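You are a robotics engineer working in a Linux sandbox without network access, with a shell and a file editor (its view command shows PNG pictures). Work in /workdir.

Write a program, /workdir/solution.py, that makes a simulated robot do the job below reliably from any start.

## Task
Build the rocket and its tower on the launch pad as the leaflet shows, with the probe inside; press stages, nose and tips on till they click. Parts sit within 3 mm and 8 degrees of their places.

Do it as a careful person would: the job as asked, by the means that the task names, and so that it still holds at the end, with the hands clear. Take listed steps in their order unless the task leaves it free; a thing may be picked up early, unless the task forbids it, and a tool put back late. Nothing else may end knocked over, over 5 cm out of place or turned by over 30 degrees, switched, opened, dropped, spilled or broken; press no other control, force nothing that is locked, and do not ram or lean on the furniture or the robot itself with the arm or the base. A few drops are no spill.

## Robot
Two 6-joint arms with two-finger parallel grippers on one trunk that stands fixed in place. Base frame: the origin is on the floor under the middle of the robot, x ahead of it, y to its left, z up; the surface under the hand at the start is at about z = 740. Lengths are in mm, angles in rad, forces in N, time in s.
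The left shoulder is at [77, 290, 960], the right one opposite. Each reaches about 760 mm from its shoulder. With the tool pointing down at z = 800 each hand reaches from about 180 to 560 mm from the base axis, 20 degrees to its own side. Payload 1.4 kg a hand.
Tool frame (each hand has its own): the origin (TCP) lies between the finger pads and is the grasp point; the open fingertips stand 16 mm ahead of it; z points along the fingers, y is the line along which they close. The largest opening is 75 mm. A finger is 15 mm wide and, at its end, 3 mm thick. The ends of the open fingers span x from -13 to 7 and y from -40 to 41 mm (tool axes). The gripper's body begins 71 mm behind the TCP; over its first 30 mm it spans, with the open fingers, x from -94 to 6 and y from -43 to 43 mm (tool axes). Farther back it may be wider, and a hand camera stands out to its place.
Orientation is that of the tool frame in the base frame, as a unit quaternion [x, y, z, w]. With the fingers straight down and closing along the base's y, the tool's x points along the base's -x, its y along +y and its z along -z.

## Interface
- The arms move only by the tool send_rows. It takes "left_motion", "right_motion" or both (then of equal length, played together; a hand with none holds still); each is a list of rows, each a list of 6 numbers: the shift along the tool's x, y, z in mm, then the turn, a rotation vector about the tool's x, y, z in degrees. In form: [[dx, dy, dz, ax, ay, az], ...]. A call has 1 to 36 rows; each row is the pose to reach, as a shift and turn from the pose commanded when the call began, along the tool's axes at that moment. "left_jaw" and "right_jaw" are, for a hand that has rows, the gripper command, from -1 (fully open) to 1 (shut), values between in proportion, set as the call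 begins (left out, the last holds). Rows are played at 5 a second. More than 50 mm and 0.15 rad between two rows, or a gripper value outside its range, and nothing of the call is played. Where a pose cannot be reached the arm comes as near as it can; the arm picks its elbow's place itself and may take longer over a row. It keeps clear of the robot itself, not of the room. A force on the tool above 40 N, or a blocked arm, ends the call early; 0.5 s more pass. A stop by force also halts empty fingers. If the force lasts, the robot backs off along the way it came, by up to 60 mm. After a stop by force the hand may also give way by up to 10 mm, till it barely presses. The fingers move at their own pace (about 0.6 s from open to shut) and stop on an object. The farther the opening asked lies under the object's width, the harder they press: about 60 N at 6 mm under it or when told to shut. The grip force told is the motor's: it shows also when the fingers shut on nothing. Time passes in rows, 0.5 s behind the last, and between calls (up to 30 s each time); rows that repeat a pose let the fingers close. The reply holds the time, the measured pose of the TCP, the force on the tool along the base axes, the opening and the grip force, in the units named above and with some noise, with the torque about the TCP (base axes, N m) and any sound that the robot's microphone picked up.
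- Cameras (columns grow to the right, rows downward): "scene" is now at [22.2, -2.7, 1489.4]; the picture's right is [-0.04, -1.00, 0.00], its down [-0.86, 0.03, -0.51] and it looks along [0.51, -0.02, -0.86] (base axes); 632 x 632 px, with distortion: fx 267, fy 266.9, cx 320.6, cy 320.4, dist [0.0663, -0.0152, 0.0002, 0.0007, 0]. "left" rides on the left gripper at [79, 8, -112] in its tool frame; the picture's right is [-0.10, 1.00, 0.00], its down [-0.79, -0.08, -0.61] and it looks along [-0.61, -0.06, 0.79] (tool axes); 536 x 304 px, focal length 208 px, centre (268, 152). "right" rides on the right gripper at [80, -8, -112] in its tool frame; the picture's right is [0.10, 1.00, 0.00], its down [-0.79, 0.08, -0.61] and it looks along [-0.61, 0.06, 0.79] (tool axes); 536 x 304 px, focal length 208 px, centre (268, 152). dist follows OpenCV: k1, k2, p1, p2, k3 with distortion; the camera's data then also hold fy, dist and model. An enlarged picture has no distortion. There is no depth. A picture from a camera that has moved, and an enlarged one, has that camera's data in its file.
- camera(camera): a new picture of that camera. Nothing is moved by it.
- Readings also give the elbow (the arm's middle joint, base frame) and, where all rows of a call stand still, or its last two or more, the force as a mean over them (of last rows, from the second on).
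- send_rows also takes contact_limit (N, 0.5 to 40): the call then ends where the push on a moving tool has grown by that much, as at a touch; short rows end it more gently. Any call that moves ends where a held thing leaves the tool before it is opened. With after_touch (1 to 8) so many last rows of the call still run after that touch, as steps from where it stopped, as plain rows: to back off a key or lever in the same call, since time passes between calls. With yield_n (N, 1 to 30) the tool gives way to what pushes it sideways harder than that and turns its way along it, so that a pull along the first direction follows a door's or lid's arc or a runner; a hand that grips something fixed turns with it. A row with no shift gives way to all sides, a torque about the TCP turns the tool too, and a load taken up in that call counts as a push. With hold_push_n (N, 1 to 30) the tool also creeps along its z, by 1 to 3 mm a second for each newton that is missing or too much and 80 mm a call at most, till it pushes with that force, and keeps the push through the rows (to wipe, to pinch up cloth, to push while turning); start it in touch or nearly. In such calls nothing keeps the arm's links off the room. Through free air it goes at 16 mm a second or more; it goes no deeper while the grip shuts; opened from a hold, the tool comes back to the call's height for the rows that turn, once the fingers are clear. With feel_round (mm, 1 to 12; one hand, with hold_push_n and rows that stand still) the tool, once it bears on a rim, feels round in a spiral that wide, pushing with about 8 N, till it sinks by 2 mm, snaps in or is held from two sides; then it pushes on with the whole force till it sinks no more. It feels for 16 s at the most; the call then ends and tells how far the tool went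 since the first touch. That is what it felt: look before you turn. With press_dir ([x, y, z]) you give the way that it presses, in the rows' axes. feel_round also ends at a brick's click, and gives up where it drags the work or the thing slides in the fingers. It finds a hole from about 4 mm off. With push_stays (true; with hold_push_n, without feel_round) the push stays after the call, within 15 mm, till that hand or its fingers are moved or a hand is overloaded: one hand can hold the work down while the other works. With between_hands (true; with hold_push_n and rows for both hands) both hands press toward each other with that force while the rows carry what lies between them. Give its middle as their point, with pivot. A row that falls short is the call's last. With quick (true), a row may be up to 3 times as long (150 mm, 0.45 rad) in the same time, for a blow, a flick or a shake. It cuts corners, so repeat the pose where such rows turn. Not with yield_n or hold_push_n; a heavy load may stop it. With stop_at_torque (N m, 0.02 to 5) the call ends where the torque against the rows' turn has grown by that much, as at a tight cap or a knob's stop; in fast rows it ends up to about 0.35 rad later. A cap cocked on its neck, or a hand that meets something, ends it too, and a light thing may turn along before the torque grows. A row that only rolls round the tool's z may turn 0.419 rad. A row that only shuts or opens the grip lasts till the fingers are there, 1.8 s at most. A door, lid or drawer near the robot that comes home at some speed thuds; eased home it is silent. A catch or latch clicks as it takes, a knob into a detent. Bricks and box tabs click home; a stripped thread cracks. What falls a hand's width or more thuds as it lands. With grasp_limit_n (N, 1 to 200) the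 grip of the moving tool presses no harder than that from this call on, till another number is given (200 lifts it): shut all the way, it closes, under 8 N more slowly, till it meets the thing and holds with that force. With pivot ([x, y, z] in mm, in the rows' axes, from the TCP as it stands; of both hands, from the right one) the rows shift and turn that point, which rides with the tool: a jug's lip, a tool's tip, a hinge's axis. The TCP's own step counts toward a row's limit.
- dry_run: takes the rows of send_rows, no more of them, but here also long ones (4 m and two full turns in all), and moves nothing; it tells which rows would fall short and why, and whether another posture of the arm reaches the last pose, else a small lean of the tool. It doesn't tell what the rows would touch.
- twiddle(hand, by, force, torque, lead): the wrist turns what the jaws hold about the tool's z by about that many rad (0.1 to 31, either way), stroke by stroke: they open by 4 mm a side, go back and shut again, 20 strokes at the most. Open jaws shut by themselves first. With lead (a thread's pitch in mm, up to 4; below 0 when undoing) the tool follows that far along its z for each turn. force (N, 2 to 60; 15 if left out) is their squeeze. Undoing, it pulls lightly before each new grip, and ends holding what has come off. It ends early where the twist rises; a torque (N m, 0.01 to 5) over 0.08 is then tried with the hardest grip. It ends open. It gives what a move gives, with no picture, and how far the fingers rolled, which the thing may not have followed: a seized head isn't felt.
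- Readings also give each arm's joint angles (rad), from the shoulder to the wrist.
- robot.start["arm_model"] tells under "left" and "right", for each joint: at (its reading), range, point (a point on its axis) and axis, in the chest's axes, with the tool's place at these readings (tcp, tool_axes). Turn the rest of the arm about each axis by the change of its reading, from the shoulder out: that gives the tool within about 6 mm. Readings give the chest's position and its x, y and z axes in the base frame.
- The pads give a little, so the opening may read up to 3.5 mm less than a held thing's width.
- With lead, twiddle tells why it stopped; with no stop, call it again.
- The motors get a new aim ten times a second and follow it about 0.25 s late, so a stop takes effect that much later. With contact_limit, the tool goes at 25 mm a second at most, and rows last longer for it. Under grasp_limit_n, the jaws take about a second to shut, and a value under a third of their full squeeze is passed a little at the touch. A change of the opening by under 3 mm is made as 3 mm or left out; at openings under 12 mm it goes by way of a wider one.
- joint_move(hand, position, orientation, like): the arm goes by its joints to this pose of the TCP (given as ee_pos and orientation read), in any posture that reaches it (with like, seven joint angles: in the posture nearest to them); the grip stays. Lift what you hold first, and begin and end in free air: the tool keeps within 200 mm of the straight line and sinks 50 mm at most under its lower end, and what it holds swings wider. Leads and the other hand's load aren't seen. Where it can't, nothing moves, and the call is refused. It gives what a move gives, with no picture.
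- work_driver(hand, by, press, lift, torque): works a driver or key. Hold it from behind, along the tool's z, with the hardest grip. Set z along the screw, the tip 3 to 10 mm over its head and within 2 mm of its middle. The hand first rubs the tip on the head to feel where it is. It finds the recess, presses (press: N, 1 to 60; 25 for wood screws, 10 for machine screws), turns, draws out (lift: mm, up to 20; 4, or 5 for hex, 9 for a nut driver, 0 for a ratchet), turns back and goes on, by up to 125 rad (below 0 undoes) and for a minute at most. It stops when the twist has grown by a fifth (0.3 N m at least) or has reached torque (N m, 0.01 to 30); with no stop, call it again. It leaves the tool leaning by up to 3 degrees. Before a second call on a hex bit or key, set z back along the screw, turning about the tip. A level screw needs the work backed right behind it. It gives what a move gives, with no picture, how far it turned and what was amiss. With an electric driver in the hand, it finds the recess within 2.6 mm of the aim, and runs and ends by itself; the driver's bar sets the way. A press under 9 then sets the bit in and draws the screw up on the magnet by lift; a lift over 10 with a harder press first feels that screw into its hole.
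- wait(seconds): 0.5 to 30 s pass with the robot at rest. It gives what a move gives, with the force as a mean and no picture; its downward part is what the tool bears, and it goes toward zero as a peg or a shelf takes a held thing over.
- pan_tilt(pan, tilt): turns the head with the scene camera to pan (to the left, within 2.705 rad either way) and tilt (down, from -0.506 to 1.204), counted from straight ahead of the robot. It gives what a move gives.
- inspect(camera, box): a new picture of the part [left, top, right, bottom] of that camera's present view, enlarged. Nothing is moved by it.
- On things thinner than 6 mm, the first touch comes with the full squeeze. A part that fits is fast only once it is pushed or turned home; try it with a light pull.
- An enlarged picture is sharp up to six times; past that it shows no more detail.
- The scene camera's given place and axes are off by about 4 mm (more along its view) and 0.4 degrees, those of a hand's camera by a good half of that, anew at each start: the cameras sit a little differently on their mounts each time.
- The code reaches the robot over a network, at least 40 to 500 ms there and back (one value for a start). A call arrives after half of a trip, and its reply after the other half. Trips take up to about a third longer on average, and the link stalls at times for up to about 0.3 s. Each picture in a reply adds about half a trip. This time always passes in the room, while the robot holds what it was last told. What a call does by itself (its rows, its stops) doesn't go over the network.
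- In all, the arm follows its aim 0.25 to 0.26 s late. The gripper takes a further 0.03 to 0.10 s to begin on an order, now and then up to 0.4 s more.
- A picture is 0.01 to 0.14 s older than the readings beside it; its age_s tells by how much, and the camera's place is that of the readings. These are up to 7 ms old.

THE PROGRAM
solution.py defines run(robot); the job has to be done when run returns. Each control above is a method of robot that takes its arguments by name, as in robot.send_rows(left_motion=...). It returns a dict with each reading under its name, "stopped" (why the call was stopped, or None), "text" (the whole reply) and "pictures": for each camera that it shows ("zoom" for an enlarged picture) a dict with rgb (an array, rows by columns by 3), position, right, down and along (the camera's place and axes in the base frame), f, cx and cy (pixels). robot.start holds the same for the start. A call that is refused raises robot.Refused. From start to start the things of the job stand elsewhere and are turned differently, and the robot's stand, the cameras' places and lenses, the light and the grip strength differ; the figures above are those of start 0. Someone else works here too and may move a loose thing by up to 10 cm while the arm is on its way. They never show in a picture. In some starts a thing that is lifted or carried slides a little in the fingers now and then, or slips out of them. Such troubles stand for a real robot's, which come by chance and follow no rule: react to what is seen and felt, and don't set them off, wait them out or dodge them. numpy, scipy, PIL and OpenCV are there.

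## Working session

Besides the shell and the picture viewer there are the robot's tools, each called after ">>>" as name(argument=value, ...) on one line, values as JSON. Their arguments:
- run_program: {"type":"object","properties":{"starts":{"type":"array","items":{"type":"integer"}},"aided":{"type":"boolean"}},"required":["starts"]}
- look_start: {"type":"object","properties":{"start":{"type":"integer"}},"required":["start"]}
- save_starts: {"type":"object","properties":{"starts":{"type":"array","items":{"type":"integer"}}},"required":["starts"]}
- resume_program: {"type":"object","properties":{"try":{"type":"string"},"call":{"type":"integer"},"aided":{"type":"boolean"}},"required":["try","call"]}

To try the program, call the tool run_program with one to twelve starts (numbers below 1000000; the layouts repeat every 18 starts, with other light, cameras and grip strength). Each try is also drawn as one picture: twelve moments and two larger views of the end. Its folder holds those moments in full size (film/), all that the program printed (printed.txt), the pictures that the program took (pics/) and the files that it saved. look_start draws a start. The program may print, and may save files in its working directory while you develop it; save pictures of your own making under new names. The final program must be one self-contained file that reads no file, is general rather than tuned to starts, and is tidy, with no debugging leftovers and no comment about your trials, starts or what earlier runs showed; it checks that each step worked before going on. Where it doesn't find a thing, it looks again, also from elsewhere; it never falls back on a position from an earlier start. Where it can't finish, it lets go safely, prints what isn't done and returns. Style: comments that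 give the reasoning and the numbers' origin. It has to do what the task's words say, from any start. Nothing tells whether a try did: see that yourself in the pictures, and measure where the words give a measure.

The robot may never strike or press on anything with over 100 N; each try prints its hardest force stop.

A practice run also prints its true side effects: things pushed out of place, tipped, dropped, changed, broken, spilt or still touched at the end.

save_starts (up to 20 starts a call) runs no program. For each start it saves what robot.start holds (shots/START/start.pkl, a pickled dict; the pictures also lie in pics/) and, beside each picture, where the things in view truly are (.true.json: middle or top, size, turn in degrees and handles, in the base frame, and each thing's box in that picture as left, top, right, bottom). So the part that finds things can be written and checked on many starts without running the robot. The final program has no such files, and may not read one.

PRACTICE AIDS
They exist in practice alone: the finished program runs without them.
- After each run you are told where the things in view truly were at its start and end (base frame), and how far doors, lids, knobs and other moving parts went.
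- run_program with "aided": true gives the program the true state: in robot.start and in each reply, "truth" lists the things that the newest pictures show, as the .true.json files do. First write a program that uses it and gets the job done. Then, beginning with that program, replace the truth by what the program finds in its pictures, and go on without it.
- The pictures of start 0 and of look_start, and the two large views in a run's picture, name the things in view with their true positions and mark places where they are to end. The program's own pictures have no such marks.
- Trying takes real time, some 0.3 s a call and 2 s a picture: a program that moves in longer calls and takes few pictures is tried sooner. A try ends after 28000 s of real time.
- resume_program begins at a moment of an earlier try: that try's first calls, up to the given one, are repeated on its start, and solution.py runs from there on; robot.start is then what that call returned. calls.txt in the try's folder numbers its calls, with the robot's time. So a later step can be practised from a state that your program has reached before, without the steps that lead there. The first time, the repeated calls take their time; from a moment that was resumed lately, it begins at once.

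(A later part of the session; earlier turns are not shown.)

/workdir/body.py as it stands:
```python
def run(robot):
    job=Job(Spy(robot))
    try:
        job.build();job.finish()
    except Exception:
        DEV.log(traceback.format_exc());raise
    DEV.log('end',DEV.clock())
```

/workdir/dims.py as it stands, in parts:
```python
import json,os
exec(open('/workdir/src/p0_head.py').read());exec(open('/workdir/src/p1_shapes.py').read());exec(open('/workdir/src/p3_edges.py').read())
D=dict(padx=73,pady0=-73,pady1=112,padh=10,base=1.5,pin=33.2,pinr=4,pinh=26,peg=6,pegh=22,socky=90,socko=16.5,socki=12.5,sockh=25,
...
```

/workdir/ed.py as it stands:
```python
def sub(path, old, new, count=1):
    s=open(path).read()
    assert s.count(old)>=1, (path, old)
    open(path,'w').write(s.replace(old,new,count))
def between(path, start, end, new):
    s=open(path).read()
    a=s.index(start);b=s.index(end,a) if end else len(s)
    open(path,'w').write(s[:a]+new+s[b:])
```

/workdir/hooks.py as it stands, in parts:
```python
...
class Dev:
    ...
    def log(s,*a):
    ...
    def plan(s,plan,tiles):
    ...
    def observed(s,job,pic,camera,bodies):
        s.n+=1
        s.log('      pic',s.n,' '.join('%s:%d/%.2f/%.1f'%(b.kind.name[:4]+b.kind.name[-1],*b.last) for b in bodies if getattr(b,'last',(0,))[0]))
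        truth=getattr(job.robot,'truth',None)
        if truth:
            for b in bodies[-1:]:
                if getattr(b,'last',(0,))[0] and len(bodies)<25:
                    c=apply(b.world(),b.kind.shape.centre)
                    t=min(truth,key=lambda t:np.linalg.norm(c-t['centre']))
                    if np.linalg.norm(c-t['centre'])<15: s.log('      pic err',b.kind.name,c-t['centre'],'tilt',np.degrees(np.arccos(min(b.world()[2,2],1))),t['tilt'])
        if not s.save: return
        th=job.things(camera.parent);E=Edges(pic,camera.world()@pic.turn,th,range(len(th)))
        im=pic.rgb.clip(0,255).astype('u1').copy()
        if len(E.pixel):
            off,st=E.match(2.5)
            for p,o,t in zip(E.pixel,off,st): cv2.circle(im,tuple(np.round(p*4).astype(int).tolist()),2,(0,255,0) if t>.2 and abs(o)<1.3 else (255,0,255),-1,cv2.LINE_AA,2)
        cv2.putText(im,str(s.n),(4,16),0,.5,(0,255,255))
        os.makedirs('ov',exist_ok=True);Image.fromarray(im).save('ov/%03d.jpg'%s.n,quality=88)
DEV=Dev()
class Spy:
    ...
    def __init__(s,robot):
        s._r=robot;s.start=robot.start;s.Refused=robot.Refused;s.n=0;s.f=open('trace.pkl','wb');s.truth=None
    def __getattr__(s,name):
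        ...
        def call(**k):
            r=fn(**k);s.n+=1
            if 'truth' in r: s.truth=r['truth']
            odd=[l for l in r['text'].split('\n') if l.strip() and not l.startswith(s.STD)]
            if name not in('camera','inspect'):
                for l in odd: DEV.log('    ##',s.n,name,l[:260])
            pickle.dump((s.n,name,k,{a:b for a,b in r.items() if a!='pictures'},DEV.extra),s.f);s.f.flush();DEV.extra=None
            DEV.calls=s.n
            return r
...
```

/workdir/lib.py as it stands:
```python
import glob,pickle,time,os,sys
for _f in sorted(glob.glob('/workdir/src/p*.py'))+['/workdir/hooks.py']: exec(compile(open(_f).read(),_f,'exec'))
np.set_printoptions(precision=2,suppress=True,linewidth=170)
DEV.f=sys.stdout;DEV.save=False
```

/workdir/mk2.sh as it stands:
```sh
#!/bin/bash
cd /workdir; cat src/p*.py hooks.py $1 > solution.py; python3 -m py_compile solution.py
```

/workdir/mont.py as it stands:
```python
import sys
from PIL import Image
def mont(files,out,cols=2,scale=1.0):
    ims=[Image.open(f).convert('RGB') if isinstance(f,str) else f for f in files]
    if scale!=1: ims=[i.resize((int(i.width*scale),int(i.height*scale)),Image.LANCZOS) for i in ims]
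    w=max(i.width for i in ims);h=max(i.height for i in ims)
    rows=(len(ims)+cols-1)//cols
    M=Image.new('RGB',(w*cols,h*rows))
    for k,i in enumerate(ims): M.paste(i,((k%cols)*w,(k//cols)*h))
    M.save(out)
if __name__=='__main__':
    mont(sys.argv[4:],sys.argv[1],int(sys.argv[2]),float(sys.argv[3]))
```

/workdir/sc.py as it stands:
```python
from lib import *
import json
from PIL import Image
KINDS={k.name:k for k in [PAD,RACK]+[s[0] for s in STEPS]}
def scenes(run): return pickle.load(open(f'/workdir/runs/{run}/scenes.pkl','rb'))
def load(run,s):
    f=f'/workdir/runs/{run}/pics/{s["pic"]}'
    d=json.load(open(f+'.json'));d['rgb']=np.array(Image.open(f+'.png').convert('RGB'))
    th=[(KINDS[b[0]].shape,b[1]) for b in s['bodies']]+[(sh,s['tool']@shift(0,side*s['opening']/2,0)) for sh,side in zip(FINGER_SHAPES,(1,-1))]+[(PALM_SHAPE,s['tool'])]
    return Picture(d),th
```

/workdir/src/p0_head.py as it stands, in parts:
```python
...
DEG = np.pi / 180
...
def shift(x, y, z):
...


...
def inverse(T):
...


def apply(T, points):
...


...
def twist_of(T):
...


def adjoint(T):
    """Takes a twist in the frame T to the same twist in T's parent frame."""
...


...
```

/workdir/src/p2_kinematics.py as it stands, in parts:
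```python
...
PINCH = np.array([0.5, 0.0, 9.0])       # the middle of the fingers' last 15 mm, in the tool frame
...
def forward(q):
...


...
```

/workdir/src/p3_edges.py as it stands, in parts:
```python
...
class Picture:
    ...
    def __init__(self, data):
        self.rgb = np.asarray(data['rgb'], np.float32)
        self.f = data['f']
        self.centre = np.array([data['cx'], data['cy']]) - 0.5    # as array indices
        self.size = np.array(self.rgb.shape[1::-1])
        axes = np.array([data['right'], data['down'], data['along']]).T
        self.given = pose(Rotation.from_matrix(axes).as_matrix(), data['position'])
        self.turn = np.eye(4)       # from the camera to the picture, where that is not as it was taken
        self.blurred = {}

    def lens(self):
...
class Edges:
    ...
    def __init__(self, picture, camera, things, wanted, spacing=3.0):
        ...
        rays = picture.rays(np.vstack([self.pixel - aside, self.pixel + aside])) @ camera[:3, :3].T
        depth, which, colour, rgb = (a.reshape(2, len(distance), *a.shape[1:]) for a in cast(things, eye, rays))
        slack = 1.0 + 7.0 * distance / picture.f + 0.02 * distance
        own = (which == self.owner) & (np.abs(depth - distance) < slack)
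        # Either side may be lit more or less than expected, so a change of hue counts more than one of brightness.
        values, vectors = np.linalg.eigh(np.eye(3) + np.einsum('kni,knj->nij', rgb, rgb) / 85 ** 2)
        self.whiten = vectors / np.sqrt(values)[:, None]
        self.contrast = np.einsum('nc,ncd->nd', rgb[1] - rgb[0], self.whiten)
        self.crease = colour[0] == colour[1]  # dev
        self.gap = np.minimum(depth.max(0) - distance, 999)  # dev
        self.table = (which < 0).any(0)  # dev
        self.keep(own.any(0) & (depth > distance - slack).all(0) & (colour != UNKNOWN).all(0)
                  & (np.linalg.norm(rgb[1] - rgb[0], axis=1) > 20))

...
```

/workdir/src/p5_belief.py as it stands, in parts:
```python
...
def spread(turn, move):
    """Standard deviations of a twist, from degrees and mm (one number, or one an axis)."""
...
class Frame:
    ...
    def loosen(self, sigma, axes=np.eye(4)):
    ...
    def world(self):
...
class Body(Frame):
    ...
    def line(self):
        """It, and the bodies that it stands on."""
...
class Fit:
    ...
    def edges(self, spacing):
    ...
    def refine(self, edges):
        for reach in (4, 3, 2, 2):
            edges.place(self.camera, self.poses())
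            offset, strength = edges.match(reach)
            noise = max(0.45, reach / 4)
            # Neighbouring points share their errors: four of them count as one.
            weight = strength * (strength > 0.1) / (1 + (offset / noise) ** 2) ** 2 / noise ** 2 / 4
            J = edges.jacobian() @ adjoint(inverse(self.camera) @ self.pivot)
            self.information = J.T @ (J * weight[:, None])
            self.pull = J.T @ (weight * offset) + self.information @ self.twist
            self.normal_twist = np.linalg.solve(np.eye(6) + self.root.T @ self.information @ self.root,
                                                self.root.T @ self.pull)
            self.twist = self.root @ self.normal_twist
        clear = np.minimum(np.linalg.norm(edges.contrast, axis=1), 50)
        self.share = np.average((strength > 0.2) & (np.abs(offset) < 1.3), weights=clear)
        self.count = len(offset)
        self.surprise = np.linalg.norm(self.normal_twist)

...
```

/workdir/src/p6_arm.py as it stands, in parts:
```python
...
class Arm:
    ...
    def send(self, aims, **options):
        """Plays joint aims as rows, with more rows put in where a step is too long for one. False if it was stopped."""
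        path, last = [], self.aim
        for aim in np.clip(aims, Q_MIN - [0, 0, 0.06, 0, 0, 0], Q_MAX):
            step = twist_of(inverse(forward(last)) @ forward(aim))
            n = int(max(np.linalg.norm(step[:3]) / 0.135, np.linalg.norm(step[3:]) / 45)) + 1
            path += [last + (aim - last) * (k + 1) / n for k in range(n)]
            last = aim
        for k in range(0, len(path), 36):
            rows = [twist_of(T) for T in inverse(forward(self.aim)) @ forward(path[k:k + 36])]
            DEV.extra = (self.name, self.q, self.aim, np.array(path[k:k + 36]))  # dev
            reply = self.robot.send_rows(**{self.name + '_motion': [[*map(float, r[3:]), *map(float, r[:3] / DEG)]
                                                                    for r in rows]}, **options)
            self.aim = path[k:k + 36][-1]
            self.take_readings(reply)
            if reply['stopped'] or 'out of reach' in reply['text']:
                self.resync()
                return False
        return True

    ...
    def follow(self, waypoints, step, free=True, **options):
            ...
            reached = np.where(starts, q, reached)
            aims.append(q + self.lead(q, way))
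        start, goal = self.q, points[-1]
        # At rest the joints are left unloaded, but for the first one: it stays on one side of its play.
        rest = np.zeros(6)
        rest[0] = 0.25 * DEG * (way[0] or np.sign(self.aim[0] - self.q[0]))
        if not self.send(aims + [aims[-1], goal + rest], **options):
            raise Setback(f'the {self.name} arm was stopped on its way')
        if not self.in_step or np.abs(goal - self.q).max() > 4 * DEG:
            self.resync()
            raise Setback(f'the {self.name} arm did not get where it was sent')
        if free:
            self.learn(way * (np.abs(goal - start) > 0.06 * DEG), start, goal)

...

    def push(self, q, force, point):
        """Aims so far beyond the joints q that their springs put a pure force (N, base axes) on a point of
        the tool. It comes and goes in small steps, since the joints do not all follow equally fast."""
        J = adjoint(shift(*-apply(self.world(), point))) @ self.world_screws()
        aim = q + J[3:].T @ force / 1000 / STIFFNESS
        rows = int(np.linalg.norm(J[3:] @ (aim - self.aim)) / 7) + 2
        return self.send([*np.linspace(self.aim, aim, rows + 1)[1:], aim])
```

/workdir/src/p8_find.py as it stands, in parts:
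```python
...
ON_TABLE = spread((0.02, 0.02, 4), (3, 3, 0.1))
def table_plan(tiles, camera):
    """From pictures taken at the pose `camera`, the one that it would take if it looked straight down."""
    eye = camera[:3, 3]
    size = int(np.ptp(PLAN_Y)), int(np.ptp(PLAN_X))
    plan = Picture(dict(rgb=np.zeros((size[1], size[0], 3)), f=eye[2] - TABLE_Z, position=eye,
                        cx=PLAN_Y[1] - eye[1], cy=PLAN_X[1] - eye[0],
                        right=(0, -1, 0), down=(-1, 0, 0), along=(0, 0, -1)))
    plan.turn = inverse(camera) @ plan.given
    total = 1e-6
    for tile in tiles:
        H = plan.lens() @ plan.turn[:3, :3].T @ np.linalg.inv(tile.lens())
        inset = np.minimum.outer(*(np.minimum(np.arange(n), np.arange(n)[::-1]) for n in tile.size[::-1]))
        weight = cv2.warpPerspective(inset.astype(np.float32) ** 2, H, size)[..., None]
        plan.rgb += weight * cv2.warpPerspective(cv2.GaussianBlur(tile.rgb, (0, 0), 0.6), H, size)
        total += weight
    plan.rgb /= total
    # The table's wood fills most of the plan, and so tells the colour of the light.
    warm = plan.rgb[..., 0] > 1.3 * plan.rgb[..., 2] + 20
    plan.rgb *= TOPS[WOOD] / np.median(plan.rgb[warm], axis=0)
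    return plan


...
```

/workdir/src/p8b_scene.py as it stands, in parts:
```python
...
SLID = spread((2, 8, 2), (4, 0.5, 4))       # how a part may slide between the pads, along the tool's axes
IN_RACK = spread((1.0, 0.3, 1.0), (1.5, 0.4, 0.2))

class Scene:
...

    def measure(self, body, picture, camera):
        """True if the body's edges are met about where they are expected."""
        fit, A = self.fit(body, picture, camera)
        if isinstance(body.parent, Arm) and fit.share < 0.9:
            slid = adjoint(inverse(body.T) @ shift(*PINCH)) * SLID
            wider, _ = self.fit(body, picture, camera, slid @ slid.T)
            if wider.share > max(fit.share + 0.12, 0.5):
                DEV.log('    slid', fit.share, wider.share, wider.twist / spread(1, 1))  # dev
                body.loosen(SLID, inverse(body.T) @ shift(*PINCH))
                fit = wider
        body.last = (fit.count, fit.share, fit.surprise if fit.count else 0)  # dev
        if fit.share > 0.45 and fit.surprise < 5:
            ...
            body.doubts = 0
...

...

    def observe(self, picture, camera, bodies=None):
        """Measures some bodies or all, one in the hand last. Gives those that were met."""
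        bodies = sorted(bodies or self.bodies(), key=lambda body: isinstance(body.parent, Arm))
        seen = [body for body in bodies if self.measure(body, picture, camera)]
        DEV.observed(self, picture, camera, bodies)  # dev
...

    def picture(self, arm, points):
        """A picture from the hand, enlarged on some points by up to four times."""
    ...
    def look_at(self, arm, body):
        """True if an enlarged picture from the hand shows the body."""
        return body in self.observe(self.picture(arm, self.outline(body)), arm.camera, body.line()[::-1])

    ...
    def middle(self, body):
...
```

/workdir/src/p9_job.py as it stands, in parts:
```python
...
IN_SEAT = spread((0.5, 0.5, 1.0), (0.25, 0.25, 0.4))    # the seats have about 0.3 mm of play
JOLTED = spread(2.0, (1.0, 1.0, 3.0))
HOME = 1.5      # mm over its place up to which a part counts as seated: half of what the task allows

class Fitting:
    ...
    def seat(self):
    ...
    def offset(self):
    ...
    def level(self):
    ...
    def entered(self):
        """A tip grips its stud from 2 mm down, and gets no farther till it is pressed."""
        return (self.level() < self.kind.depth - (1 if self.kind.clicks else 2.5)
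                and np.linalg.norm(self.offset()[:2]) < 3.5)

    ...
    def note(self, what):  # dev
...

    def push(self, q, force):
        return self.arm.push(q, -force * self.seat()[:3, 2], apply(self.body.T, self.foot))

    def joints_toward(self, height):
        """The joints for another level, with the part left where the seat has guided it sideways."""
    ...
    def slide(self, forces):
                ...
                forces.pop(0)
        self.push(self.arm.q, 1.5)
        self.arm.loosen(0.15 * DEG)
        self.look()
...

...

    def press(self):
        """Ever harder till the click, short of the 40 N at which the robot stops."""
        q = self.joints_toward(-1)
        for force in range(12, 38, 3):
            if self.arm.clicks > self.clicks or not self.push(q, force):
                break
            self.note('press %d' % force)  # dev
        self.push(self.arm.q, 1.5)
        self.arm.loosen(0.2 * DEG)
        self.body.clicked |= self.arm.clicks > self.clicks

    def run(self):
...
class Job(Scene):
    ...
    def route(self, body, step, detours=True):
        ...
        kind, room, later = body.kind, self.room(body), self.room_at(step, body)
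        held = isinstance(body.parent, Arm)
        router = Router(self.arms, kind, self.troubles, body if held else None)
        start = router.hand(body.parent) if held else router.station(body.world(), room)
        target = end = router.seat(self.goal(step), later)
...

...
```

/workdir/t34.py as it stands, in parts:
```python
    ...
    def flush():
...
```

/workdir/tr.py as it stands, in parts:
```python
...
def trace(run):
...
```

```bash
cd /workdir && cp -r src bak/src_d && python3 - <<'E'
from ed import *
p='src/p3_edges.py'
sub(p,"""        self.crease = colour[0] == colour[1]  # dev
        self.gap = np.minimum(depth.max(0) - distance, 999)  # dev
        self.table = (which < 0).any(0)  # dev
""","""        # How surely each would show: a crease between faces of one colour is lost in the hand's shadow.
        self.clear = np.minimum(np.linalg.norm(self.contrast, axis=1), 50) * np.where(colour[0] == colour[1], 0.25, 1)
""")
p='src/p5_belief.py'
sub(p,"""        clear = np.minimum(np.linalg.norm(edges.contrast, axis=1), 50)
        self.share = np.average((strength > 0.2) & (np.abs(offset) < 1.3), weights=clear)
""","""        self.share = np.average((strength > self.picture.faintest) & (np.abs(offset) < 1.3), weights=edges.clear)
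""")
sub('src/p3_edges.py',"""        self.blurred = {}
""","""        self.faintest = 0.1         # the strength from which an edge counts as met
        self.blurred = {}
""")
sub('src/p8_find.py',"""    plan.turn = inverse(camera) @ plan.given
""","""    plan.turn, plan.faintest = inverse(camera) @ plan.given, 0.2
""")
p='src/p6_arm.py'
sub(p,"""            n = int(max(np.linalg.norm(step[:3]) / 0.135, np.linalg.norm(step[3:]) / 45)) + 1
""","""            n = int(max(np.linalg.norm(step[:3]) / 0.135, np.linalg.norm(step[3:]) / 45) / (3 if 'quick' in options else 1)) + 1
""")
sub(p,"""        if not self.in_step or np.abs(goal - self.q).max() > 4 * DEG:
""","""        if not self.in_step or np.linalg.norm(twist_of(inverse(forward(goal)) @ forward(self.q)) / spread(6, 30)) > 1:
""")
sub(p,"""    def push(self, q, force, point):""","""    def push(self, q, force, point, jab=False):""")
sub(p,"""        rows = int(np.linalg.norm(J[3:] @ (aim - self.aim)) / 7) + 2
""","""        if jab:
            return self.send([aim] * 3, quick=True)
        rows = int(np.linalg.norm(J[3:] @ (aim - self.aim)) / 7) + 2
""")
p='src/p9_job.py'
sub(p,"""        \"\"\"A tip grips its stud from 2 mm down, and gets no farther till it is pressed.\"\"\"
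        return (self.level() < self.kind.depth - (1 if self.kind.clicks else 2.5)
                and np.linalg.norm(self.offset()[:2]) < 3.5)""","""        \"\"\"Within 7 mm sideways a part that misses its seat stands on it. A tip grips its stud from
        2 mm down, and gets no farther till it is pressed.\"\"\"
        return (self.level() < self.kind.depth - (1 if self.kind.clicks else 2.5)
                and np.linalg.norm(self.offset()[:2]) < 7)""")
sub(p,"""    def push(self, q, force):
        return self.arm.push(q, -force * self.seat()[:3, 2], apply(self.body.T, self.foot))""","""    def push(self, q, force, jab=False):
        return self.arm.push(q, -force * self.seat()[:3, 2], apply(self.body.T, self.foot), jab)""")
between(p,"    def press(self):","        self.push(self.arm.q, 1.5)\n        self.arm.loosen(0.2",'''    def press(self):
        """Ever harder till the click. A stretched arm counts as blocked once it has pushed with
        about 28 N for 0.4 s: what is needed beyond that is given in short jabs."""
        q, blocked = self.joints_toward(-1), False
        for force in (12, 16, 20, 24, 28, 33, 38, 43):
            if blocked and self.arm.clicks == self.clicks:
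                self.push(q, 18)
            if self.arm.clicks == self.clicks:
                blocked |= not self.push(q, force, jab=blocked)
                self.note('press %d' % force)  # dev
''')
p='src/p8b_scene.py'
between(p,"    def measure(self, body","        body.last = ",'''    def measure(self, body, picture, camera, wary=False):
        """True if the body's edges are met about where they are expected. If it is `wary`, it also
        tries whether the body has slid in the fingers, or has been shifted or tilted a little."""
        fit, A = self.fit(body, picture, camera)
        if wary and fit.count and fit.share < 0.85:
            sigma, axes = ((SLID, inverse(body.T) @ shift(*PINCH)) if isinstance(body.parent, Arm) else
                           (JOLTED, np.eye(4)) if body.parent else (2 * ON_TABLE, inverse(body.world()) @ self.middle(body)))
            B = adjoint(axes) * sigma
            wider, _ = self.fit(body, picture, camera, B @ B.T)
            if wider.share > max(fit.share + 0.15, 0.58):
                DEV.log('    slid', body.kind.name, fit.share, wider.share, wider.twist / spread(1, 1))  # dev
                body.loosen(sigma, axes)
                fit = wider
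''')
sub(p,'''    def observe(self, picture, camera, bodies=None):
        """Measures some bodies or all, one in the hand last. Gives those that were met."""
        bodies = sorted(bodies or self.bodies(), key=lambda body: isinstance(body.parent, Arm))
        seen = [body for body in bodies if self.measure(body, picture, camera)]''','''    def observe(self, picture, camera, bodies=None, focus=None):
        """Measures some bodies or all, one in the hand last. Gives those that were met."""
        bodies = sorted(bodies or self.bodies(), key=lambda body: isinstance(body.parent, Arm))
        seen = [body for body in bodies if self.measure(body, picture, camera, body is focus or body.parent is camera.parent is not None)]''')
sub(p,"arm.camera, body.line()[::-1])","arm.camera, body.line()[::-1], body)")
sub(p,"IN_RACK = ","JOLTED = spread(2.0, (1.0, 1.0, 3.0))       # and how it may have moved in its seat\nIN_RACK = ")
sub('src/p9_job.py',"JOLTED = spread(2.0, (1.0, 1.0, 3.0))\n","")
sub('hooks.py',"""        if not s.save: return
""","""        if not s.save: return
        arm=camera.parent
        if arm and not np.abs(pic.turn-np.eye(4)).any():
            pickle.dump(dict(n=s.n,pic=s.pics,cam=camera.world()@pic.turn,tool=arm.world(),opening=arm.opening,bodies=[(b.kind.name,b.world(),b.built,b is arm.held,getattr(b,'last',None) if b in bodies else None) for b in job.bodies()]),s.sf);s.sf.flush()
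""")
sub('hooks.py',"s.f=open('trace.pkl','wb');","s.f=open('trace.pkl','wb');DEV.sf=open('scenes2.pkl','wb');DEV.pics=-1;")
sub('hooks.py',"            if name not in('camera','inspect'):","            if name in('camera','inspect'): DEV.pics+=1\n            else:")
sub('sc.py',"def scenes(run): return pickle.load(open(f'/workdir/runs/{run}/scenes.pkl','rb'))","""def scenes(run):
    D=f'/workdir/runs/{run}'
    if os.path.exists(D+'/scenes.pkl'): return pickle.load(open(D+'/scenes.pkl','rb'))
    F=sorted((f[:-5] for f in os.listdir(D+'/pics') if f.endswith('json') and not f.startswith('000')),key=lambda f:int(f.split('_')[0]))
    f=open(D+'/scenes2.pkl','rb');out=[]
    while True:
        try: s=pickle.load(f)
        except Exception: return out
        s['pic']=F[s['pic']];out.append(s)""")
E
grep -n "body.parent is camera.parent" src/*.py
```

```text
src/p8b_scene.py:80:        seen = [body for body in bodies if self.measure(body, picture, camera, body is focus or body.parent is camera.parent is not None)]
```

```bash
cd /workdir && python3 - <<'E'
from ed import *
p='src/p8b_scene.py'
sub(p,"body is focus or body.parent is camera.parent is not None)]","body is focus)]")
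sub(p,"""        if wary and fit.count and fit.share < 0.85:
            sigma, axes = ((SLID, inverse(body.T) @ shift(*PINCH)) if isinstance(body.parent, Arm) else""","""        held = isinstance(body.parent, Arm)
        if (wary or held) and fit.count and fit.share < 0.85:
            sigma, axes = ((SLID, inverse(body.T) @ shift(*PINCH)) if held else""")
sub(p,"""If it is `wary`, it also
        tries whether the body has slid in the fingers, or has been shifted or tilted a little.""","""It also tries whether
        a held one has slid in the fingers and, if `wary`, whether any other has shifted a little.""")
E
./mk2.sh body.py
```

```text
(no output)
```

>>> run_program(starts=[1,2,3,5], aided=true)

```text
start 1: the program crashed; ended at 1217 s after 653 calls; force stops 0; side effects: none; picture: runs/024_start1/film.png
truly, at the start (base frame, mm): rocket tail middle [572.0, 213.0, 774.0], turned 104.0 degrees; rocket fin middle [257.0, -30.0, 766.0], turned 3.0 degrees; rocket fin middle [259.0, -66.0, 766.0], turned 3.0 degrees; rocket fin middle [261.0, -102.0, 766.0], turned 3.0 degrees; rocket fin middle [262.0, -138.0, 766.0], turned 3.0 degrees; space probe middle [321.0, 286.0, 755.0], turned 7.0 degrees; side booster middle [591.0, 21.0, 777.0], turned 64.0 degrees; side booster middle [365.0, -322.0, 777.0], turned -29.0 degrees; side booster middle [465.0, -183.0, 777.0], turned 54.0 degrees; side booster middle [349.0, -235.0, 777.0], turned 104.0 degrees; launch tower middle [389.0, 141.0, 817.0], turned -123.0 degrees; tower arm middle [500.0, -271.0, 746.0], turned -80.0 degrees; lower tank middle [323.0, 206.0, 767.0], turned -141.0 degrees; tapered collar middle [483.0, 237.0, 755.0], turned 127.0 degrees; upper tank middle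 [367.0, 403.0, 759.0], turned -17.0 degrees; nose cone middle [579.0, -71.0, 758.0], turned -125.0 degrees
truly, at the end (base frame, mm): rocket tail middle [460.0, -69.0, 787.0], turned 90.0 degrees; rocket fin middle [424.0, -69.0, 791.0], turned 180.0 degrees; rocket fin middle [460.0, -106.0, 791.0], turned -90.0 degrees; rocket fin middle [461.0, -33.0, 791.0], turned 90.0 degrees; rocket fin middle [497.0, -70.0, 791.0], turned 0.0 degrees; space probe middle [460.0, -69.0, 926.0], turned 44.0 degrees; side booster middle [427.0, -35.0, 790.0], turned 55.0 degrees; side booster middle [494.0, -102.0, 790.0], turned -144.0 degrees; side booster middle [493.0, -36.0, 790.0], turned 75.0 degrees; side booster middle [427.0, -103.0, 790.0], turned 56.0 degrees; launch tower middle [389.0, 141.0, 817.0], turned -123.0 degrees; tower arm middle [500.0, -271.0, 746.0], turned -80.0 degrees; lower tank middle [460.0, -69.0, 840.0], turned 161.0 degrees; tapered collar middle [460.0, -69.0, 874.0], turned 86.0 degrees; upper tank middle [460.0, -69.0, 899.0], turned -8.0 degrees; nose cone middle [579.0, -71.0, 758.0], turned -125.0 degrees
Setback: the fin is not between the fingers
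Setback: the nose is not between the fingers
Traceback (most recent call last):
  File "solution.py", line 2279, in run
    job.build();job.finish()
    ~~~~~~~~~^^
  File "solution.py", line 2202, in build
    self.recover(step)
    ~~~~~~~~~~~~^^^^^^
  File "solution.py", line 2174, in recover
    self.glance(arm)
    ~~~~~~~~~~~^^^^^
  File "solution.py", line 1759, in glance
    self.relocate(table_plan([picture], arm.camera.world()), arm.camera, self.unsure())
    ~~~~~~~~~~~~~^^^^^^^^^^^^^^^^^^^^^^^^^^^^^^^^^^^^^^^^^^^^^^^^^^^^^^^^^^^^^^^^^^^^^^
  File "solution.py", line 1690, in relocate
    survey.strike_out(body.kind.shape, body.world())
    ~~~~~~~~~~~~~~~~~^^^^^^^^^^^^^^^^^^^^^^^^^^^^^^^
  File "solution.py", line 1422, in strike_out
    pixels, _, colour, _ = self.draw(shape, T, 1)
                           ~~~~~~~~~^^^^^^^^^^^^^
  File "solution.py", line 1412, in draw
    grid = np.meshgrid(*(np.arange(a - 2 * step, b + 2 * step, step)
numpy._core._exceptions._ArrayMemoryError: Unable to allocate 1.94 PiB for an array with shape (14118344, 19331646) and data type float64

start 2: the program ran to its end; ended at 1299 s after 744 calls; force stops 0; side effects: none; picture: runs/024_start2/film.png
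truly, at the start (base frame, mm): rocket tail middle [414.0, 274.0, 774.0], turned -117.0 degrees; rocket fin middle [388.0, 50.0, 766.0], turned 5.0 degrees; rocket fin middle [391.0, 14.0, 766.0], turned 5.0 degrees; rocket fin middle [395.0, -22.0, 766.0], turned 5.0 degrees; rocket fin middle [398.0, -58.0, 766.0], turned 5.0 degrees; space probe middle [571.0, 379.0, 755.0], turned -130.0 degrees; side booster middle [442.0, 187.0, 777.0], turned -172.0 degrees; side booster middle [478.0, -358.0, 777.0], turned -128.0 degrees; side booster middle [629.0, -155.0, 777.0], turned 139.0 degrees; side booster middle [439.0, -185.0, 777.0], turned 38.0 degrees; launch tower middle [604.0, 164.0, 817.0], turned -110.0 degrees; tower arm middle [514.0, -181.0, 746.0], turned -143.0 degrees; lower tank middle [579.0, 248.0, 767.0], turned 119.0 degrees; tapered collar middle [372.0, 355.0, 755.0], turned 100.0 degrees; upper tank middle [373.0, 174.0, 759.0], turned 162.0 degrees; nose cone middle [629.0, 362.0, 758.0], turned -114.0 degrees
truly, at the end (base frame, mm): rocket tail middle [561.0, -19.0, 787.0], turned -90.0 degrees; rocket fin middle [561.0, 17.0, 791.0], turned 90.0 degrees; rocket fin middle [524.0, -19.0, 791.0], turned -180.0 degrees; rocket fin middle [560.0, -55.0, 791.0], turned -90.0 degrees; space probe middle [354.0, -218.0, 755.0], turned 160.0 degrees; side booster middle [527.0, 14.0, 790.0], turned 168.0 degrees; side booster middle [594.0, 14.0, 790.0], turned -69.0 degrees; side booster middle [527.0, -52.0, 790.0], turned 158.0 degrees; side booster middle [594.0, -52.0, 790.0], turned 49.0 degrees; launch tower middle [604.0, 164.0, 817.0], turned -110.0 degrees; tower arm middle [514.0, -181.0, 746.0], turned -143.0 degrees; lower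 tank middle [561.0, -19.0, 840.0], turned 111.0 degrees; tapered collar middle [561.0, -19.0, 874.0], turned 131.0 degrees; upper tank middle [561.0, -19.0, 899.0], turned 134.0 degrees; nose cone middle [629.0, 362.0, 758.0], turned -114.0 degrees; booster tip middle [593.0, 14.0, 833.0], turned 136.0 degrees
Setback: the probe is not between the fingers
Setback: the probe is not between the fingers
Setback: the probe is not between the fingers
Setback: the probe is not between the fingers
Setback: the probe is not between the fingers
Setback: the probe is not between the fingers
Setback: the probe is not between the fingers
Setback: the probe is not between the fingers
Not done: probe, nose, tower, tower arm

start 3: the program ran to its end; ended at 1260 s after 784 calls; force stops 0; side effects: none; picture: runs/024_start3/film.png
truly, at the start (base frame, mm): rocket tail middle [393.0, 367.0, 774.0], turned 170.0 degrees; rocket fin middle [359.0, -21.0, 766.0], turned 9.0 degrees; rocket fin middle [365.0, -56.0, 766.0], turned 9.0 degrees; rocket fin middle [370.0, -92.0, 766.0], turned 9.0 degrees; rocket fin middle [376.0, -128.0, 766.0], turned 9.0 degrees; space probe middle [414.0, 128.0, 755.0], turned 142.0 degrees; side booster middle [428.0, -266.0, 777.0], turned 51.0 degrees; side booster middle [621.0, -9.0, 777.0], turned -119.0 degrees; side booster middle [357.0, -266.0, 777.0], turned 15.0 degrees; side booster middle [394.0, -332.0, 777.0], turned 106.0 degrees; launch tower middle [607.0, 119.0, 817.0], turned -114.0 degrees; tower arm middle [543.0, -222.0, 746.0], turned -34.0 degrees; lower tank middle [576.0, 392.0, 767.0], turned -126.0 degrees; tapered collar middle [320.0, 121.0, 755.0], turned -90.0 degrees; upper tank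 middle [628.0, 179.0, 759.0], turned 27.0 degrees; nose cone middle [507.0, 156.0, 758.0], turned -142.0 degrees
truly, at the end (base frame, mm): rocket tail middle [511.0, -69.0, 787.0], turned -180.0 degrees; rocket fin middle [474.0, -69.0, 791.0], turned -180.0 degrees; rocket fin middle [510.0, -106.0, 791.0], turned -90.0 degrees; rocket fin middle [510.0, -33.0, 791.0], turned 90.0 degrees; space probe middle [352.0, 140.0, 755.0], turned 157.0 degrees; side booster middle [543.0, -36.0, 790.0], turned 115.0 degrees; side booster middle [477.0, -102.0, 790.0], turned -67.0 degrees; side booster middle [477.0, -36.0, 790.0], turned 52.0 degrees; side booster middle [544.0, -102.0, 790.0], turned 14.0 degrees; launch tower middle [607.0, 119.0, 817.0], turned -114.0 degrees; tower arm middle [543.0, -222.0, 746.0], turned -34.0 degrees; lower tank middle [511.0, -69.0, 840.0], turned -146.0 degrees; tapered collar middle [511.0, -69.0, 874.0], turned -118.0 degrees; upper tank middle [511.0, -69.0, 899.0], turned 67.0 degrees; nose cone middle [507.0, 156.0, 758.0], turned -142.0 degrees; booster tip middle [477.0, -102.0, 833.0], turned 148.0 degrees
Setback: the right arm was stopped on its way
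Setback: the right arm did not get where it was sent
Setback: the right arm did not get where it was sent
Setback: the probe does not show in the hand
Setback: the probe does not show in the hand
Setback: the probe does not show in the hand
Setback: the probe does not show in the hand
Not done: probe, nose, tower, tower arm

start 5: the program ran to its end; ended at 267 s after 156 calls; force stops 1, the hardest at 40 N; side effects: none; picture: runs/024_start5/film.png
truly, at the start (base frame, mm): rocket tail middle [683.0, -109.0, 774.0], turned 178.0 degrees; rocket fin middle [381.0, -34.0, 766.0], turned 0.0 degrees; rocket fin middle [381.0, -70.0, 766.0], turned 0.0 degrees; rocket fin middle [381.0, -106.0, 766.0], turned 0.0 degrees; rocket fin middle [381.0, -142.0, 766.0], turned 0.0 degrees; space probe middle [452.0, 137.0, 755.0], turned -102.0 degrees; side booster middle [430.0, -370.0, 777.0], turned -134.0 degrees; side booster middle [411.0, -434.0, 777.0], turned 132.0 degrees; side booster middle [647.0, -247.0, 777.0], turned -112.0 degrees; launch tower middle [631.0, 95.0, 817.0], turned -73.0 degrees; tower arm middle [495.0, -320.0, 746.0], turned -7.0 degrees; lower tank middle [568.0, 262.0, 767.0], turned 72.0 degrees; tapered collar middle [555.0, 60.0, 755.0], turned 1.0 degrees; upper tank middle [458.0, 57.0, 759.0], turned 10.0 degrees; nose cone middle [398.0, 223.0, 758.0], turned -156.0 degrees; booster tip middle [409.0, -253.0, 754.0], turned -68.0 degrees
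truly, at the end (base frame, mm): rocket tail middle [560.0, -119.0, 787.0], turned -94.0 degrees; rocket fin middle [381.0, -34.0, 766.0], turned 0.0 degrees; rocket fin middle [381.0, -70.0, 766.0], turned 0.0 degrees; rocket fin middle [381.0, -106.0, 766.0], turned 0.0 degrees; rocket fin middle [381.0, -142.0, 766.0], turned 0.0 degrees; space probe middle [452.0, 137.0, 755.0], turned -102.0 degrees; side booster middle [430.0, -370.0, 777.0], turned -134.0 degrees; side booster middle [411.0, -434.0, 777.0], turned 132.0 degrees; side booster middle [698.0, -396.0, 777.0], turned -3.0 degrees; side booster middle [647.0, -247.0, 777.0], turned -112.0 degrees; launch tower middle [631.0, 95.0, 817.0], turned -73.0 degrees; tower arm middle [495.0, -320.0, 746.0], turned -7.0 degrees; lower tank middle [568.0, 262.0, 767.0], turned 72.0 degrees; tapered collar middle [555.0, 60.0, 755.0], turned 1.0 degrees; upper tank middle [458.0, 57.0, 759.0], turned 10.0 degrees; nose cone middle [398.0, 223.0, 758.0], turned -156.0 degrees
Setback: the right arm was stopped on its way
Setback: the right arm was stopped on its way
Setback: the tail does not show in the hand
Setback: the right arm did not get where it was sent
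Setback: the right arm was stopped on its way
Setback: the tail is not in the hand
Setback: the right arm was stopped on its way
Setback: the tail is not in the hand
Not done: tail, fin, fin, fin, fin, booster, booster, booster, booster, tip, tip, tip, tip, lower tank, collar, upper tank, probe, nose, tower, tower arm
```

```bash
cd /workdir && grep -v "found\|pic err" runs/024_start5/log.txt | sed 's/  */ /g' | cut -c1-170 | sed -n 14,100p
```

```text
 travel 22 [157 171 174 174 174 174 174 174 174 174 174]
 pic orient 934 0.93 [ 0.27 0.01 -0.25 -0.33 0.38 0.98]
 pic 5 padd:299/0.96/0.7 rackk:226/0.90/0.7 finn:64/0.88/0.5 finn:48/0.86/0.2 finn:38/0.81/0.1 finn:35/0.95/0.2 taill:24/0.94/0.2 boosr:87/0.98/0.2 lowek:34/0.85/0.1 coll
 travel 30 [174 174 174 174 174 174 174 174 174 174 174 174 174 174 174]
 pic orient 1360 0.85 [-0.13 0.17 -0.01 0.57 -0.78 -0.42]
 pic 6 padd:256/0.86/0.7 taill:191/0.81/0.1 boosr:90/0.94/0.6 boosr:77/0.95/0.1 boosr:74/0.94/0.0 boosr:45/0.95/0.0 tipp:16/0.38/0.1 tipp:13/0.92/0.0 lowek:64/0.97/0.1 co
== step 0 pick tail right cost 1.22 lean 45 at [ 681. -114. 785.] seat short 0 t 92 call 26
 travel 47 [174 174 174 174 174 174 174 174 174 174 174 174 174 174 174 174 174 174 155 121 94 75 61 35]
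 pic orient 378 0.7 [-0.12 0.22 0.07 1.12 0.87 0.49]
 pic 7 padd:31/1.00/0.4 taill:282/0.56/0.3 tower:66/0.95/0.7
 pic 8 taill:390/0.59/1.2
 gripped 47.4 after 1 [ 0.37 0.03 -0.06 1.75 -0.47 -0.22]
 pic 9 taill:414/0.45/0.6
 lifted False [ 0. 0. -0. 0. -0. 0.] 47.4
== step 0 deliver tail right cost 9.46 lean 45 at [345. 93. 785.] table short 0.0 t 103 call 34
 travel 63 [ 39 52 59 85 102 137 162 169 174 174 174 174 173 171 172 174 174 174 174 174 174 174 174 174 174 174 174 147 113 86 70 33]
 pic orient 466 0.96 [-0.17 -0.04 0.1 0.22 0.78 0.07]
 pic 10 lowek:26/0.88/0.2 collr:62/0.96/0.1 uppek:150/0.95/0.3 probe:82/0.92/0.4 tower:77/1.00/0.3 taill:176/0.67/0.8
 pic 11 taill:430/0.59/0.7
 put down [ 0.06 -0.35 0.25 0.68 1.49 0.29] [0.2, 0.0, 0.8]
 pic 12 taill:472/0.86/0.3
== step 0 pick tail right cost 0.09 lean 30 at [347. 98. 786.] seat short 0 t 118 call 43
 travel 16 [47 63 57 52 47 42 38 34]
 pic orient 874 0.92 [-0.09 0.14 -0.05 0.27 0.31 0.02]
 pic 13 padd:19/1.00/0.4 taill:313/0.91/0.3 lowek:60/0.80/0.3 collr:75/1.00/0.2 uppek:143/0.96/0.3 probe:78/0.97/0.3 nosee:85/0.84/0.4 tower:101/0.96/0.3
 pic 14 taill:494/0.90/1.6
 gripped 47.1 after 2 [-0.75 0.16 -0.04 -0.03 0.04 -0.34]
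 pic 15 taill:487/0.79/0.6
 lifted True [ 0.1 0.31 -0.24 0.26 0.22 0.05] 47.1
== step 0 deliver tail right cost 0.09 lean 31 at [ 560. -123. 799.] seat short 0 t 127 call 52
 travel 28 [46 67 64 45 36 38 44 58 64 61 61 59 63 46]
 !! stopped in row 15 (right hand): the held thing left the tool; the commanded pose is now the measured one
!! SETBACK the right arm was stopped on its way
 pic 16 padd:214/0.86/0.6 boosr:109/0.98/0.3 lowek:106/0.82/0.5 collr:78/0.99/0.2 uppek:117/0.98/0.7 probe:18/0.90/0.1 tower:77/0.86/0.1 taill:179/0.34/0.1
== step 0 deliver tail right cost 4.1 lean 31 at [ 560. -123. 799.] seat short 0 t 133 call 56
 travel 5 [71 66 26]
 !! stopped in row 4 (right hand): the force on the tool passed its limit at 40 N (the readings are from after the stop); the commanded pose is now the measured one
!! SETBACK the right arm was stopped on its way
 pic 17 padd:206/0.91/1.2 boosr:107/0.98/0.3 lowek:105/0.89/0.5 collr:82/0.99/0.2 uppek:135/0.98/0.2 probe:33/0.97/0.2 tower:92/0.81/0.1 taill:179/0.34/0.1
== step 0 deliver tail right cost 8.1 lean 31 at [ 560. -123. 799.] seat short 0 t 138 call 60
 travel 7 [83 74 65 25]
 pic orient 764 0.89 [ 0.05 -0. -0.03 -0.02 0.06 -0.33]
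 pic 18 padd:345/0.77/0.9 boosr:105/0.96/0.1 lowek:114/0.90/0.1 collr:81/0.99/0.1 uppek:74/0.98/0.1 tower:45/0.93/0.1 taill:180/0.30/0.2
 pic orient 297 0.79 [ 0.01 0.01 -0.02 0.04 0.1 -0.15]
 pic 19 padd:297/0.79/0.7 taill:323/0.29/0.3
!! SETBACK the tail does not show in the hand
 pic 20 padd:209/0.77/0.2 boosr:109/0.99/0.1 lowek:106/0.90/0.2 collr:78/0.99/0.1 uppek:109/0.98/0.3 probe:15/0.93/0.3 tower:78/0.91/0.1 taill:181/0.33/0.1
== step 0 deliver tail right cost 9.32 lean 31 at [ 427. -617. 786.] table short 0.0 t 144 call 65
 travel 37 [72 67 72 51 45 57 73 81 84 85 83 65 53 50 59 76 74 73 33]
 pic orient 0 0 [0. 0. 0. 0. 0. 0.]
 pic 21 taill:181/0.33/0.3
 pic 22 taill:304/0.27/0.4
!! SETBACK the right arm did not get where it was sent
 pic 23 taill:181/0.33/0.1
== step 0 deliver tail right cost 9.34 lean 31 at [346. 97. 786.] table short 0.0 t 154 call 72
 travel 40 [86 85 69 56 63 83 83 73 73 64 65 49 55 49 64 58 39 44 73 53]
 !! stopped in row 5 (right hand): the held thing left the tool; the commanded pose is now the measured one
!! SETBACK the right arm was stopped on its way
!! SETBACK the tail is not in the hand
 pic 24 boosr:59/0.98/0.9
 travel 45 [174 174 174 174 174 174 174 174 174 174 174 174 174 174 174 174 174 174 174 174 174 174 138]
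 pic 25 rackk:248/0.85/0.1 finn:64/0.87/0.3 finn:68/0.80/0.4 finn:71/0.94/0.3 finn:73/0.99/0.3 taill:185/0.71/0.4 boosr:109/0.97/0.1 boosr:111/0.99/0.1 boosr:114/0.97/0.3
== step 0 pick tail right cost 11.19 lean 22 at [ 569. -500. 772.] table short 0.0 t 178 call 88
 travel 52 [157 174 174 174 174 174 174 174 174 174 174 174 174 174 174 174 174 174 174 174 162 137 113 91 72 42]
 pic orient 355 0.86 [-0.08 -0.07 -0.08 -0.58 0.35 0.14]
 pic 26 taill:234/0.81/0.7 boosr:114/0.97/0.3
 pic 27 taill:285/0.69/1.1
 gripped 46.9 after 1 [-0.6 0.3 0.04 0.11 -0.34 -0.52]
 pic 28 taill:286/0.69/0.6
 lifted True [-0.01 -0.11 -0.1 -0.37 0.18 -0.27] 46.9
== step 0 deliver tail right cost 10.76 lean 22 at [ 349. -561. 773.] table short 0.0 t 191 call 96
 travel 47 [ 44 55 52 50 50 52 55 58 61 66 72 77 84 87 88 90 92 96 100 105 110 111 72 32]
 !! stopped in row 5 (right hand): the held thing left the tool; the commanded pose is now the measured one
!! SETBACK the right arm was stopped on its way
!! SETBACK the tail is not in the hand
 pic 29 boosr:81/0.47/0.5
 travel 47 [174 174 174 174 174 174 174 174 174 174 174 174 174 174 174 174 174 174 174 174 174 174 174 138]
 pic 30 rackk:248/0.86/0.1 finn:64/0.89/0.2 finn:68/0.86/0.3 finn:71/0.95/0.1 finn:73/0.99/0.2 taill:194/0.77/0.3 boosr:109/0.97/0.0 boosr:111/0.99/0.1 boosr:114/0.97/0.1
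== step 0 pick tail right cost 12.15 lean 22 at [ 546. -464. 772.] table short 0.0 t 216 call 112
 travel 52 [158 174 174 174 174 174 174 174 174 174 174 174 174 174 174 174 174 174 174 166 144 123 103 85 69 42]
 pic orient 351 0.82 [-0.01 0.01 -0.01 0.09 -0.01 -0.05]
 pic 31 taill:237/0.76/0.5 boosr:72/0.99/0.1 tipp:38/0.84/0.1
 pic 32 taill:314/0.73/1.5
 gripped 47.1 after 1 [-0.54 0.56 -0.14 -0.29 -0.86 -0.97]
 pic 33 taill:285/0.65/0.5
 lifted True [ 0.02 -0.13 -0.04 -0.16 0.25 -0.25] 47.1
== step 0 deliver tail right cost 11.73 lean 23 at [ 350. -560. 773.] table short 0.0 t 229 call 120
```

```bash
cd /workdir && for s in 1 2 3; do echo "--- $s"; grep  "== step\|SETBACK\|stopped\|press [34]" runs/024_start$s/log.txt | sed 's/  */ /g' | cut -c1-120 | awk '/SETBACK|stopped|press/{if(p!="")print p;p="";print;next}{p=$0}' | head -24; done
```

```text
--- 1
== step 4 pick fin left cost 8.71 lean 0 at [254. -27. 778.] table short 0.0 t 363 call 189
!! SETBACK the fin is not between the fingers
== step 17 pick nose left cost 13.14 lean 45 at [572. -45. 768.] table short 0.0 t 1531 call 647
!! SETBACK the nose is not between the fingers
--- 2
== step 10 deliver tip right cost 0.46 lean 37 at [585. -58. 840.] seat short 0 t 743 call 415
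 !! stopped in row 7 (right hand): the arm was blocked; the commanded pose is now the measured one
 !! stopped in row 3 (right hand): the arm was blocked; the commanded pose is now the measured one
== step 16 pick probe left cost 1.94 lean 37 at [564. 376. 767.] seat short 0 t 1445 call 617
!! SETBACK the probe is not between the fingers
== step 16 pick probe left cost 2.04 lean 45 at [564. 373. 767.] seat short 0 t 1457 call 624
!! SETBACK the probe is not between the fingers
== step 16 pick probe left cost 2.12 lean 45 at [564. 379. 767.] seat short 0 t 1463 call 630
!! SETBACK the probe is not between the fingers
== step 16 pick probe left cost 2.3 lean 45 at [566. 371. 767.] seat short 0 t 1470 call 636
!! SETBACK the probe is not between the fingers
== step 16 pick probe left cost 2.43 lean 37 at [566. 381. 767.] seat short 0 t 1480 call 642
!! SETBACK the probe is not between the fingers
== step 16 pick probe left cost 2.89 lean 38 at [568. 371. 767.] seat short 0 t 1490 call 649
!! SETBACK the probe is not between the fingers
== step 16 pick probe right cost 1.89 lean 37 at [ 348. -220. 767.] seat short 0 t 1529 call 675
!! SETBACK the probe is not between the fingers
== step 16 pick probe right cost 1.92 lean 37 at [ 352. -229. 767.] seat short 0 t 1542 call 684
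!! SETBACK the probe is not between the fingers
--- 3
== step 13 deliver lower tank left cost 0.62 lean 37 at [501. -67. 853.] seat short 0 t 1030 call 509
 !! stopped in row 6 (left hand): the arm was blocked; the commanded pose is now the measured one
 !! stopped in row 3 (left hand): the arm was blocked; the commanded pose is now the measured one
 press 33 [ 0.56 -1.01 -0.46] [ 0.26 0.02 -0.77] F [0.3, -0.9, 1.8]
== step 15 pick upper tank left cost 2.98 lean 53 at [620. 186. 761.] seat short 0 t 1268 call 574
!! SETBACK the right arm was stopped on its way
!! SETBACK the right arm did not get where it was sent
!! SETBACK the right arm did not get where it was sent
== step 15 deliver upper tank left cost 2.03 lean 54 at [501. -63. 896.] seat short 0 t 1297 call 596
 !! stopped in row 7 (left hand): the arm was blocked; the commanded pose is now the measured one
 !! stopped in row 25 (left hand): the arm was blocked; the commanded pose is now the measured one
 !! stopped in row 4 (left hand): the arm was blocked; the commanded pose is now the measured one
 !! stopped in row 26 (left hand): the arm was blocked; the commanded pose is now the measured one
 !! stopped in row 4 (left hand): the arm was blocked; the commanded pose is now the measured one
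 !! stopped in row 25 (left hand): the arm was blocked; the commanded pose is now the measured one
 !! stopped in row 4 (left hand): the arm was blocked; the commanded pose is now the measured one
 !! stopped in row 25 (left hand): the arm was blocked; the commanded pose is now the measured one
 !! stopped in row 4 (left hand): the arm was blocked; the commanded pose is now the measured one
 press 33 [ 2.34 -0.76 1.79] [-1.62 -1.93 -0.34] F [-1.4, 0.6, 0.8]
 !! stopped in row 25 (left hand): the arm was blocked; the commanded pose is now the measured one
 !! stopped in row 5 (left hand): the arm was blocked; the commanded pose is now the measured one
 press 38 [ 0.63 -2.19 1.19] [-1.66 -1.79 -0.31] F [1.9, -1.9, 2.0]
 !! stopped in row 24 (left hand): the arm was blocked; the commanded pose is now the measured one
 !! stopped in row 5 (left hand): the arm was blocked; the commanded pose is now the measured one
```

```bash
cd /workdir && python3 - <<'E'
from lib import *
from tr import *
for n,name,k,r,e in trace('024_start5'):
    if 49<=n<=60 or 70<=n<=75 or 94<=n<=98 or 118<=n<=122:
        t=[t for t in r.get('truth',[]) if 'tail' in t['name']] if 'truth' in r else ''
        if name in('send_rows','joint_move'): print(n,name,len(k.get('right_motion',[])),r['clock'],r['right_ee_pos'],r['right_contact_force'],r['right_gripper_width'],r['right_finger_force'],(r['stopped'] or '')[:60],[l for l in r['text'].split('\n') if l.startswith('heard')])
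        else: print(n,name,[(x['centre'],x['tilt']) for x in t])
E
python3 mont.py tmp/m.png 3 1 runs/024_start5/ov/009.jpg runs/024_start5/ov/015.jpg runs/024_start5/ov/016.jpg runs/024_start5/ov/019.jpg runs/024_start5/ov/028.jpg runs/024_start5/ov/033.jpg
```

```text
49 send_rows 3 107.7 [339.9, 99.4, 786.5] [0.8, 0.2, -0.6] 74.3 0.1  []
50 send_rows 1 109.2 [339.9, 99.3, 786.4] [0.7, 0.5, 0.1] 47.1 51.9  []
51 send_rows 5 110.8 [340.9, 96.1, 809.8] [-1.1, -1.1, -1.4] 47.1 52.2  []
52 inspect [([343.0, 101.0, 797.0], 1)]
53 send_rows 16 114.6 [557.1, -122.8, 832.0] [-0.1, -0.6, 1.0] 23.0 52.2 stopped in row 15 (right hand): the held thing left the tool []
54 joint_move 0 115.4 [557.3, -122.4, 832.5] [-0.7, 0.1, -0.1] 23.0 52.1  []
55 send_rows 8 117.6 [555.9, -123.7, 878.6] [-1.0, -0.7, -1.4] 23.0 51.9  []
56 camera [([558.0, -120.0, 833.0], 1)]
57 send_rows 6 119.3 [555.4, -122.0, 844.4] [-1.0, 0.2, -0.3] 23.0 52.1 stopped in row 4 (right hand): the force on the tool passed  []
58 joint_move 0 120.1 [555.6, -122.3, 844.4] [0.5, -0.2, -0.3] 23.0 52.0  []
59 send_rows 8 122.3 [553.3, -122.4, 891.2] [3.8, 1.1, 0.7] 23.0 51.8  []
60 camera [([555.0, -121.0, 845.0], 1)]
70 joint_move 0 135.7 [440.9, -628.1, 820.1] [-0.5, 0.8, 3.9] 23.0 52.3  []
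71 send_rows 8 137.9 [438.5, -628.2, 869.0] [0.0, 0.6, 0.4] 23.0 52.3  []
72 camera [([441.0, -631.0, 824.0], 4)]
73 send_rows 33 140.6 [513.6, -503.1, 865.1] [0.1, -0.3, 0.1] 0.0 39.1 stopped in row 5 (right hand): the held thing left the tool; []
74 joint_move 0 141.4 [513.5, -503.2, 865.0] [1.2, 0.2, -0.8] 0.0 39.3  []
75 send_rows 8 143.6 [515.5, -502.9, 919.8] [-0.8, 0.5, 0.3] 0.0 39.5  []
94 send_rows 1 169.6 [569.1, -497.5, 773.5] [2.0, -1.0, 0.3] 46.9 52.3  []
95 send_rows 5 171.2 [566.8, -499.4, 797.4] [1.1, -0.8, -0.4] 46.9 51.8  []
96 inspect [([565.0, -497.0, 788.0], 90)]
97 send_rows 32 175.0 [540.1, -509.7, 845.3] [1.0, -0.5, 0.6] 0.0 37.2 stopped in row 5 (right hand): the held thing left the tool; []
98 joint_move 0 175.8 [540.3, -509.2, 845.1] [0.0, -0.2, 0.5] 0.0 37.2  []
118 send_rows 1 205.9 [544.7, -464.3, 773.1] [0.2, 0.1, 0.2] 47.1 52.1  []
119 send_rows 5 207.4 [545.3, -461.8, 796.7] [0.6, -0.6, -0.3] 47.1 51.3  []
120 inspect [([543.0, -461.0, 787.0], 90)]
121 send_rows 21 213.8 [347.3, -558.9, 801.2] [-0.3, 1.4, -0.9] 47.1 51.7  []
122 camera [([347.0, -559.0, 791.0], 90)]
```

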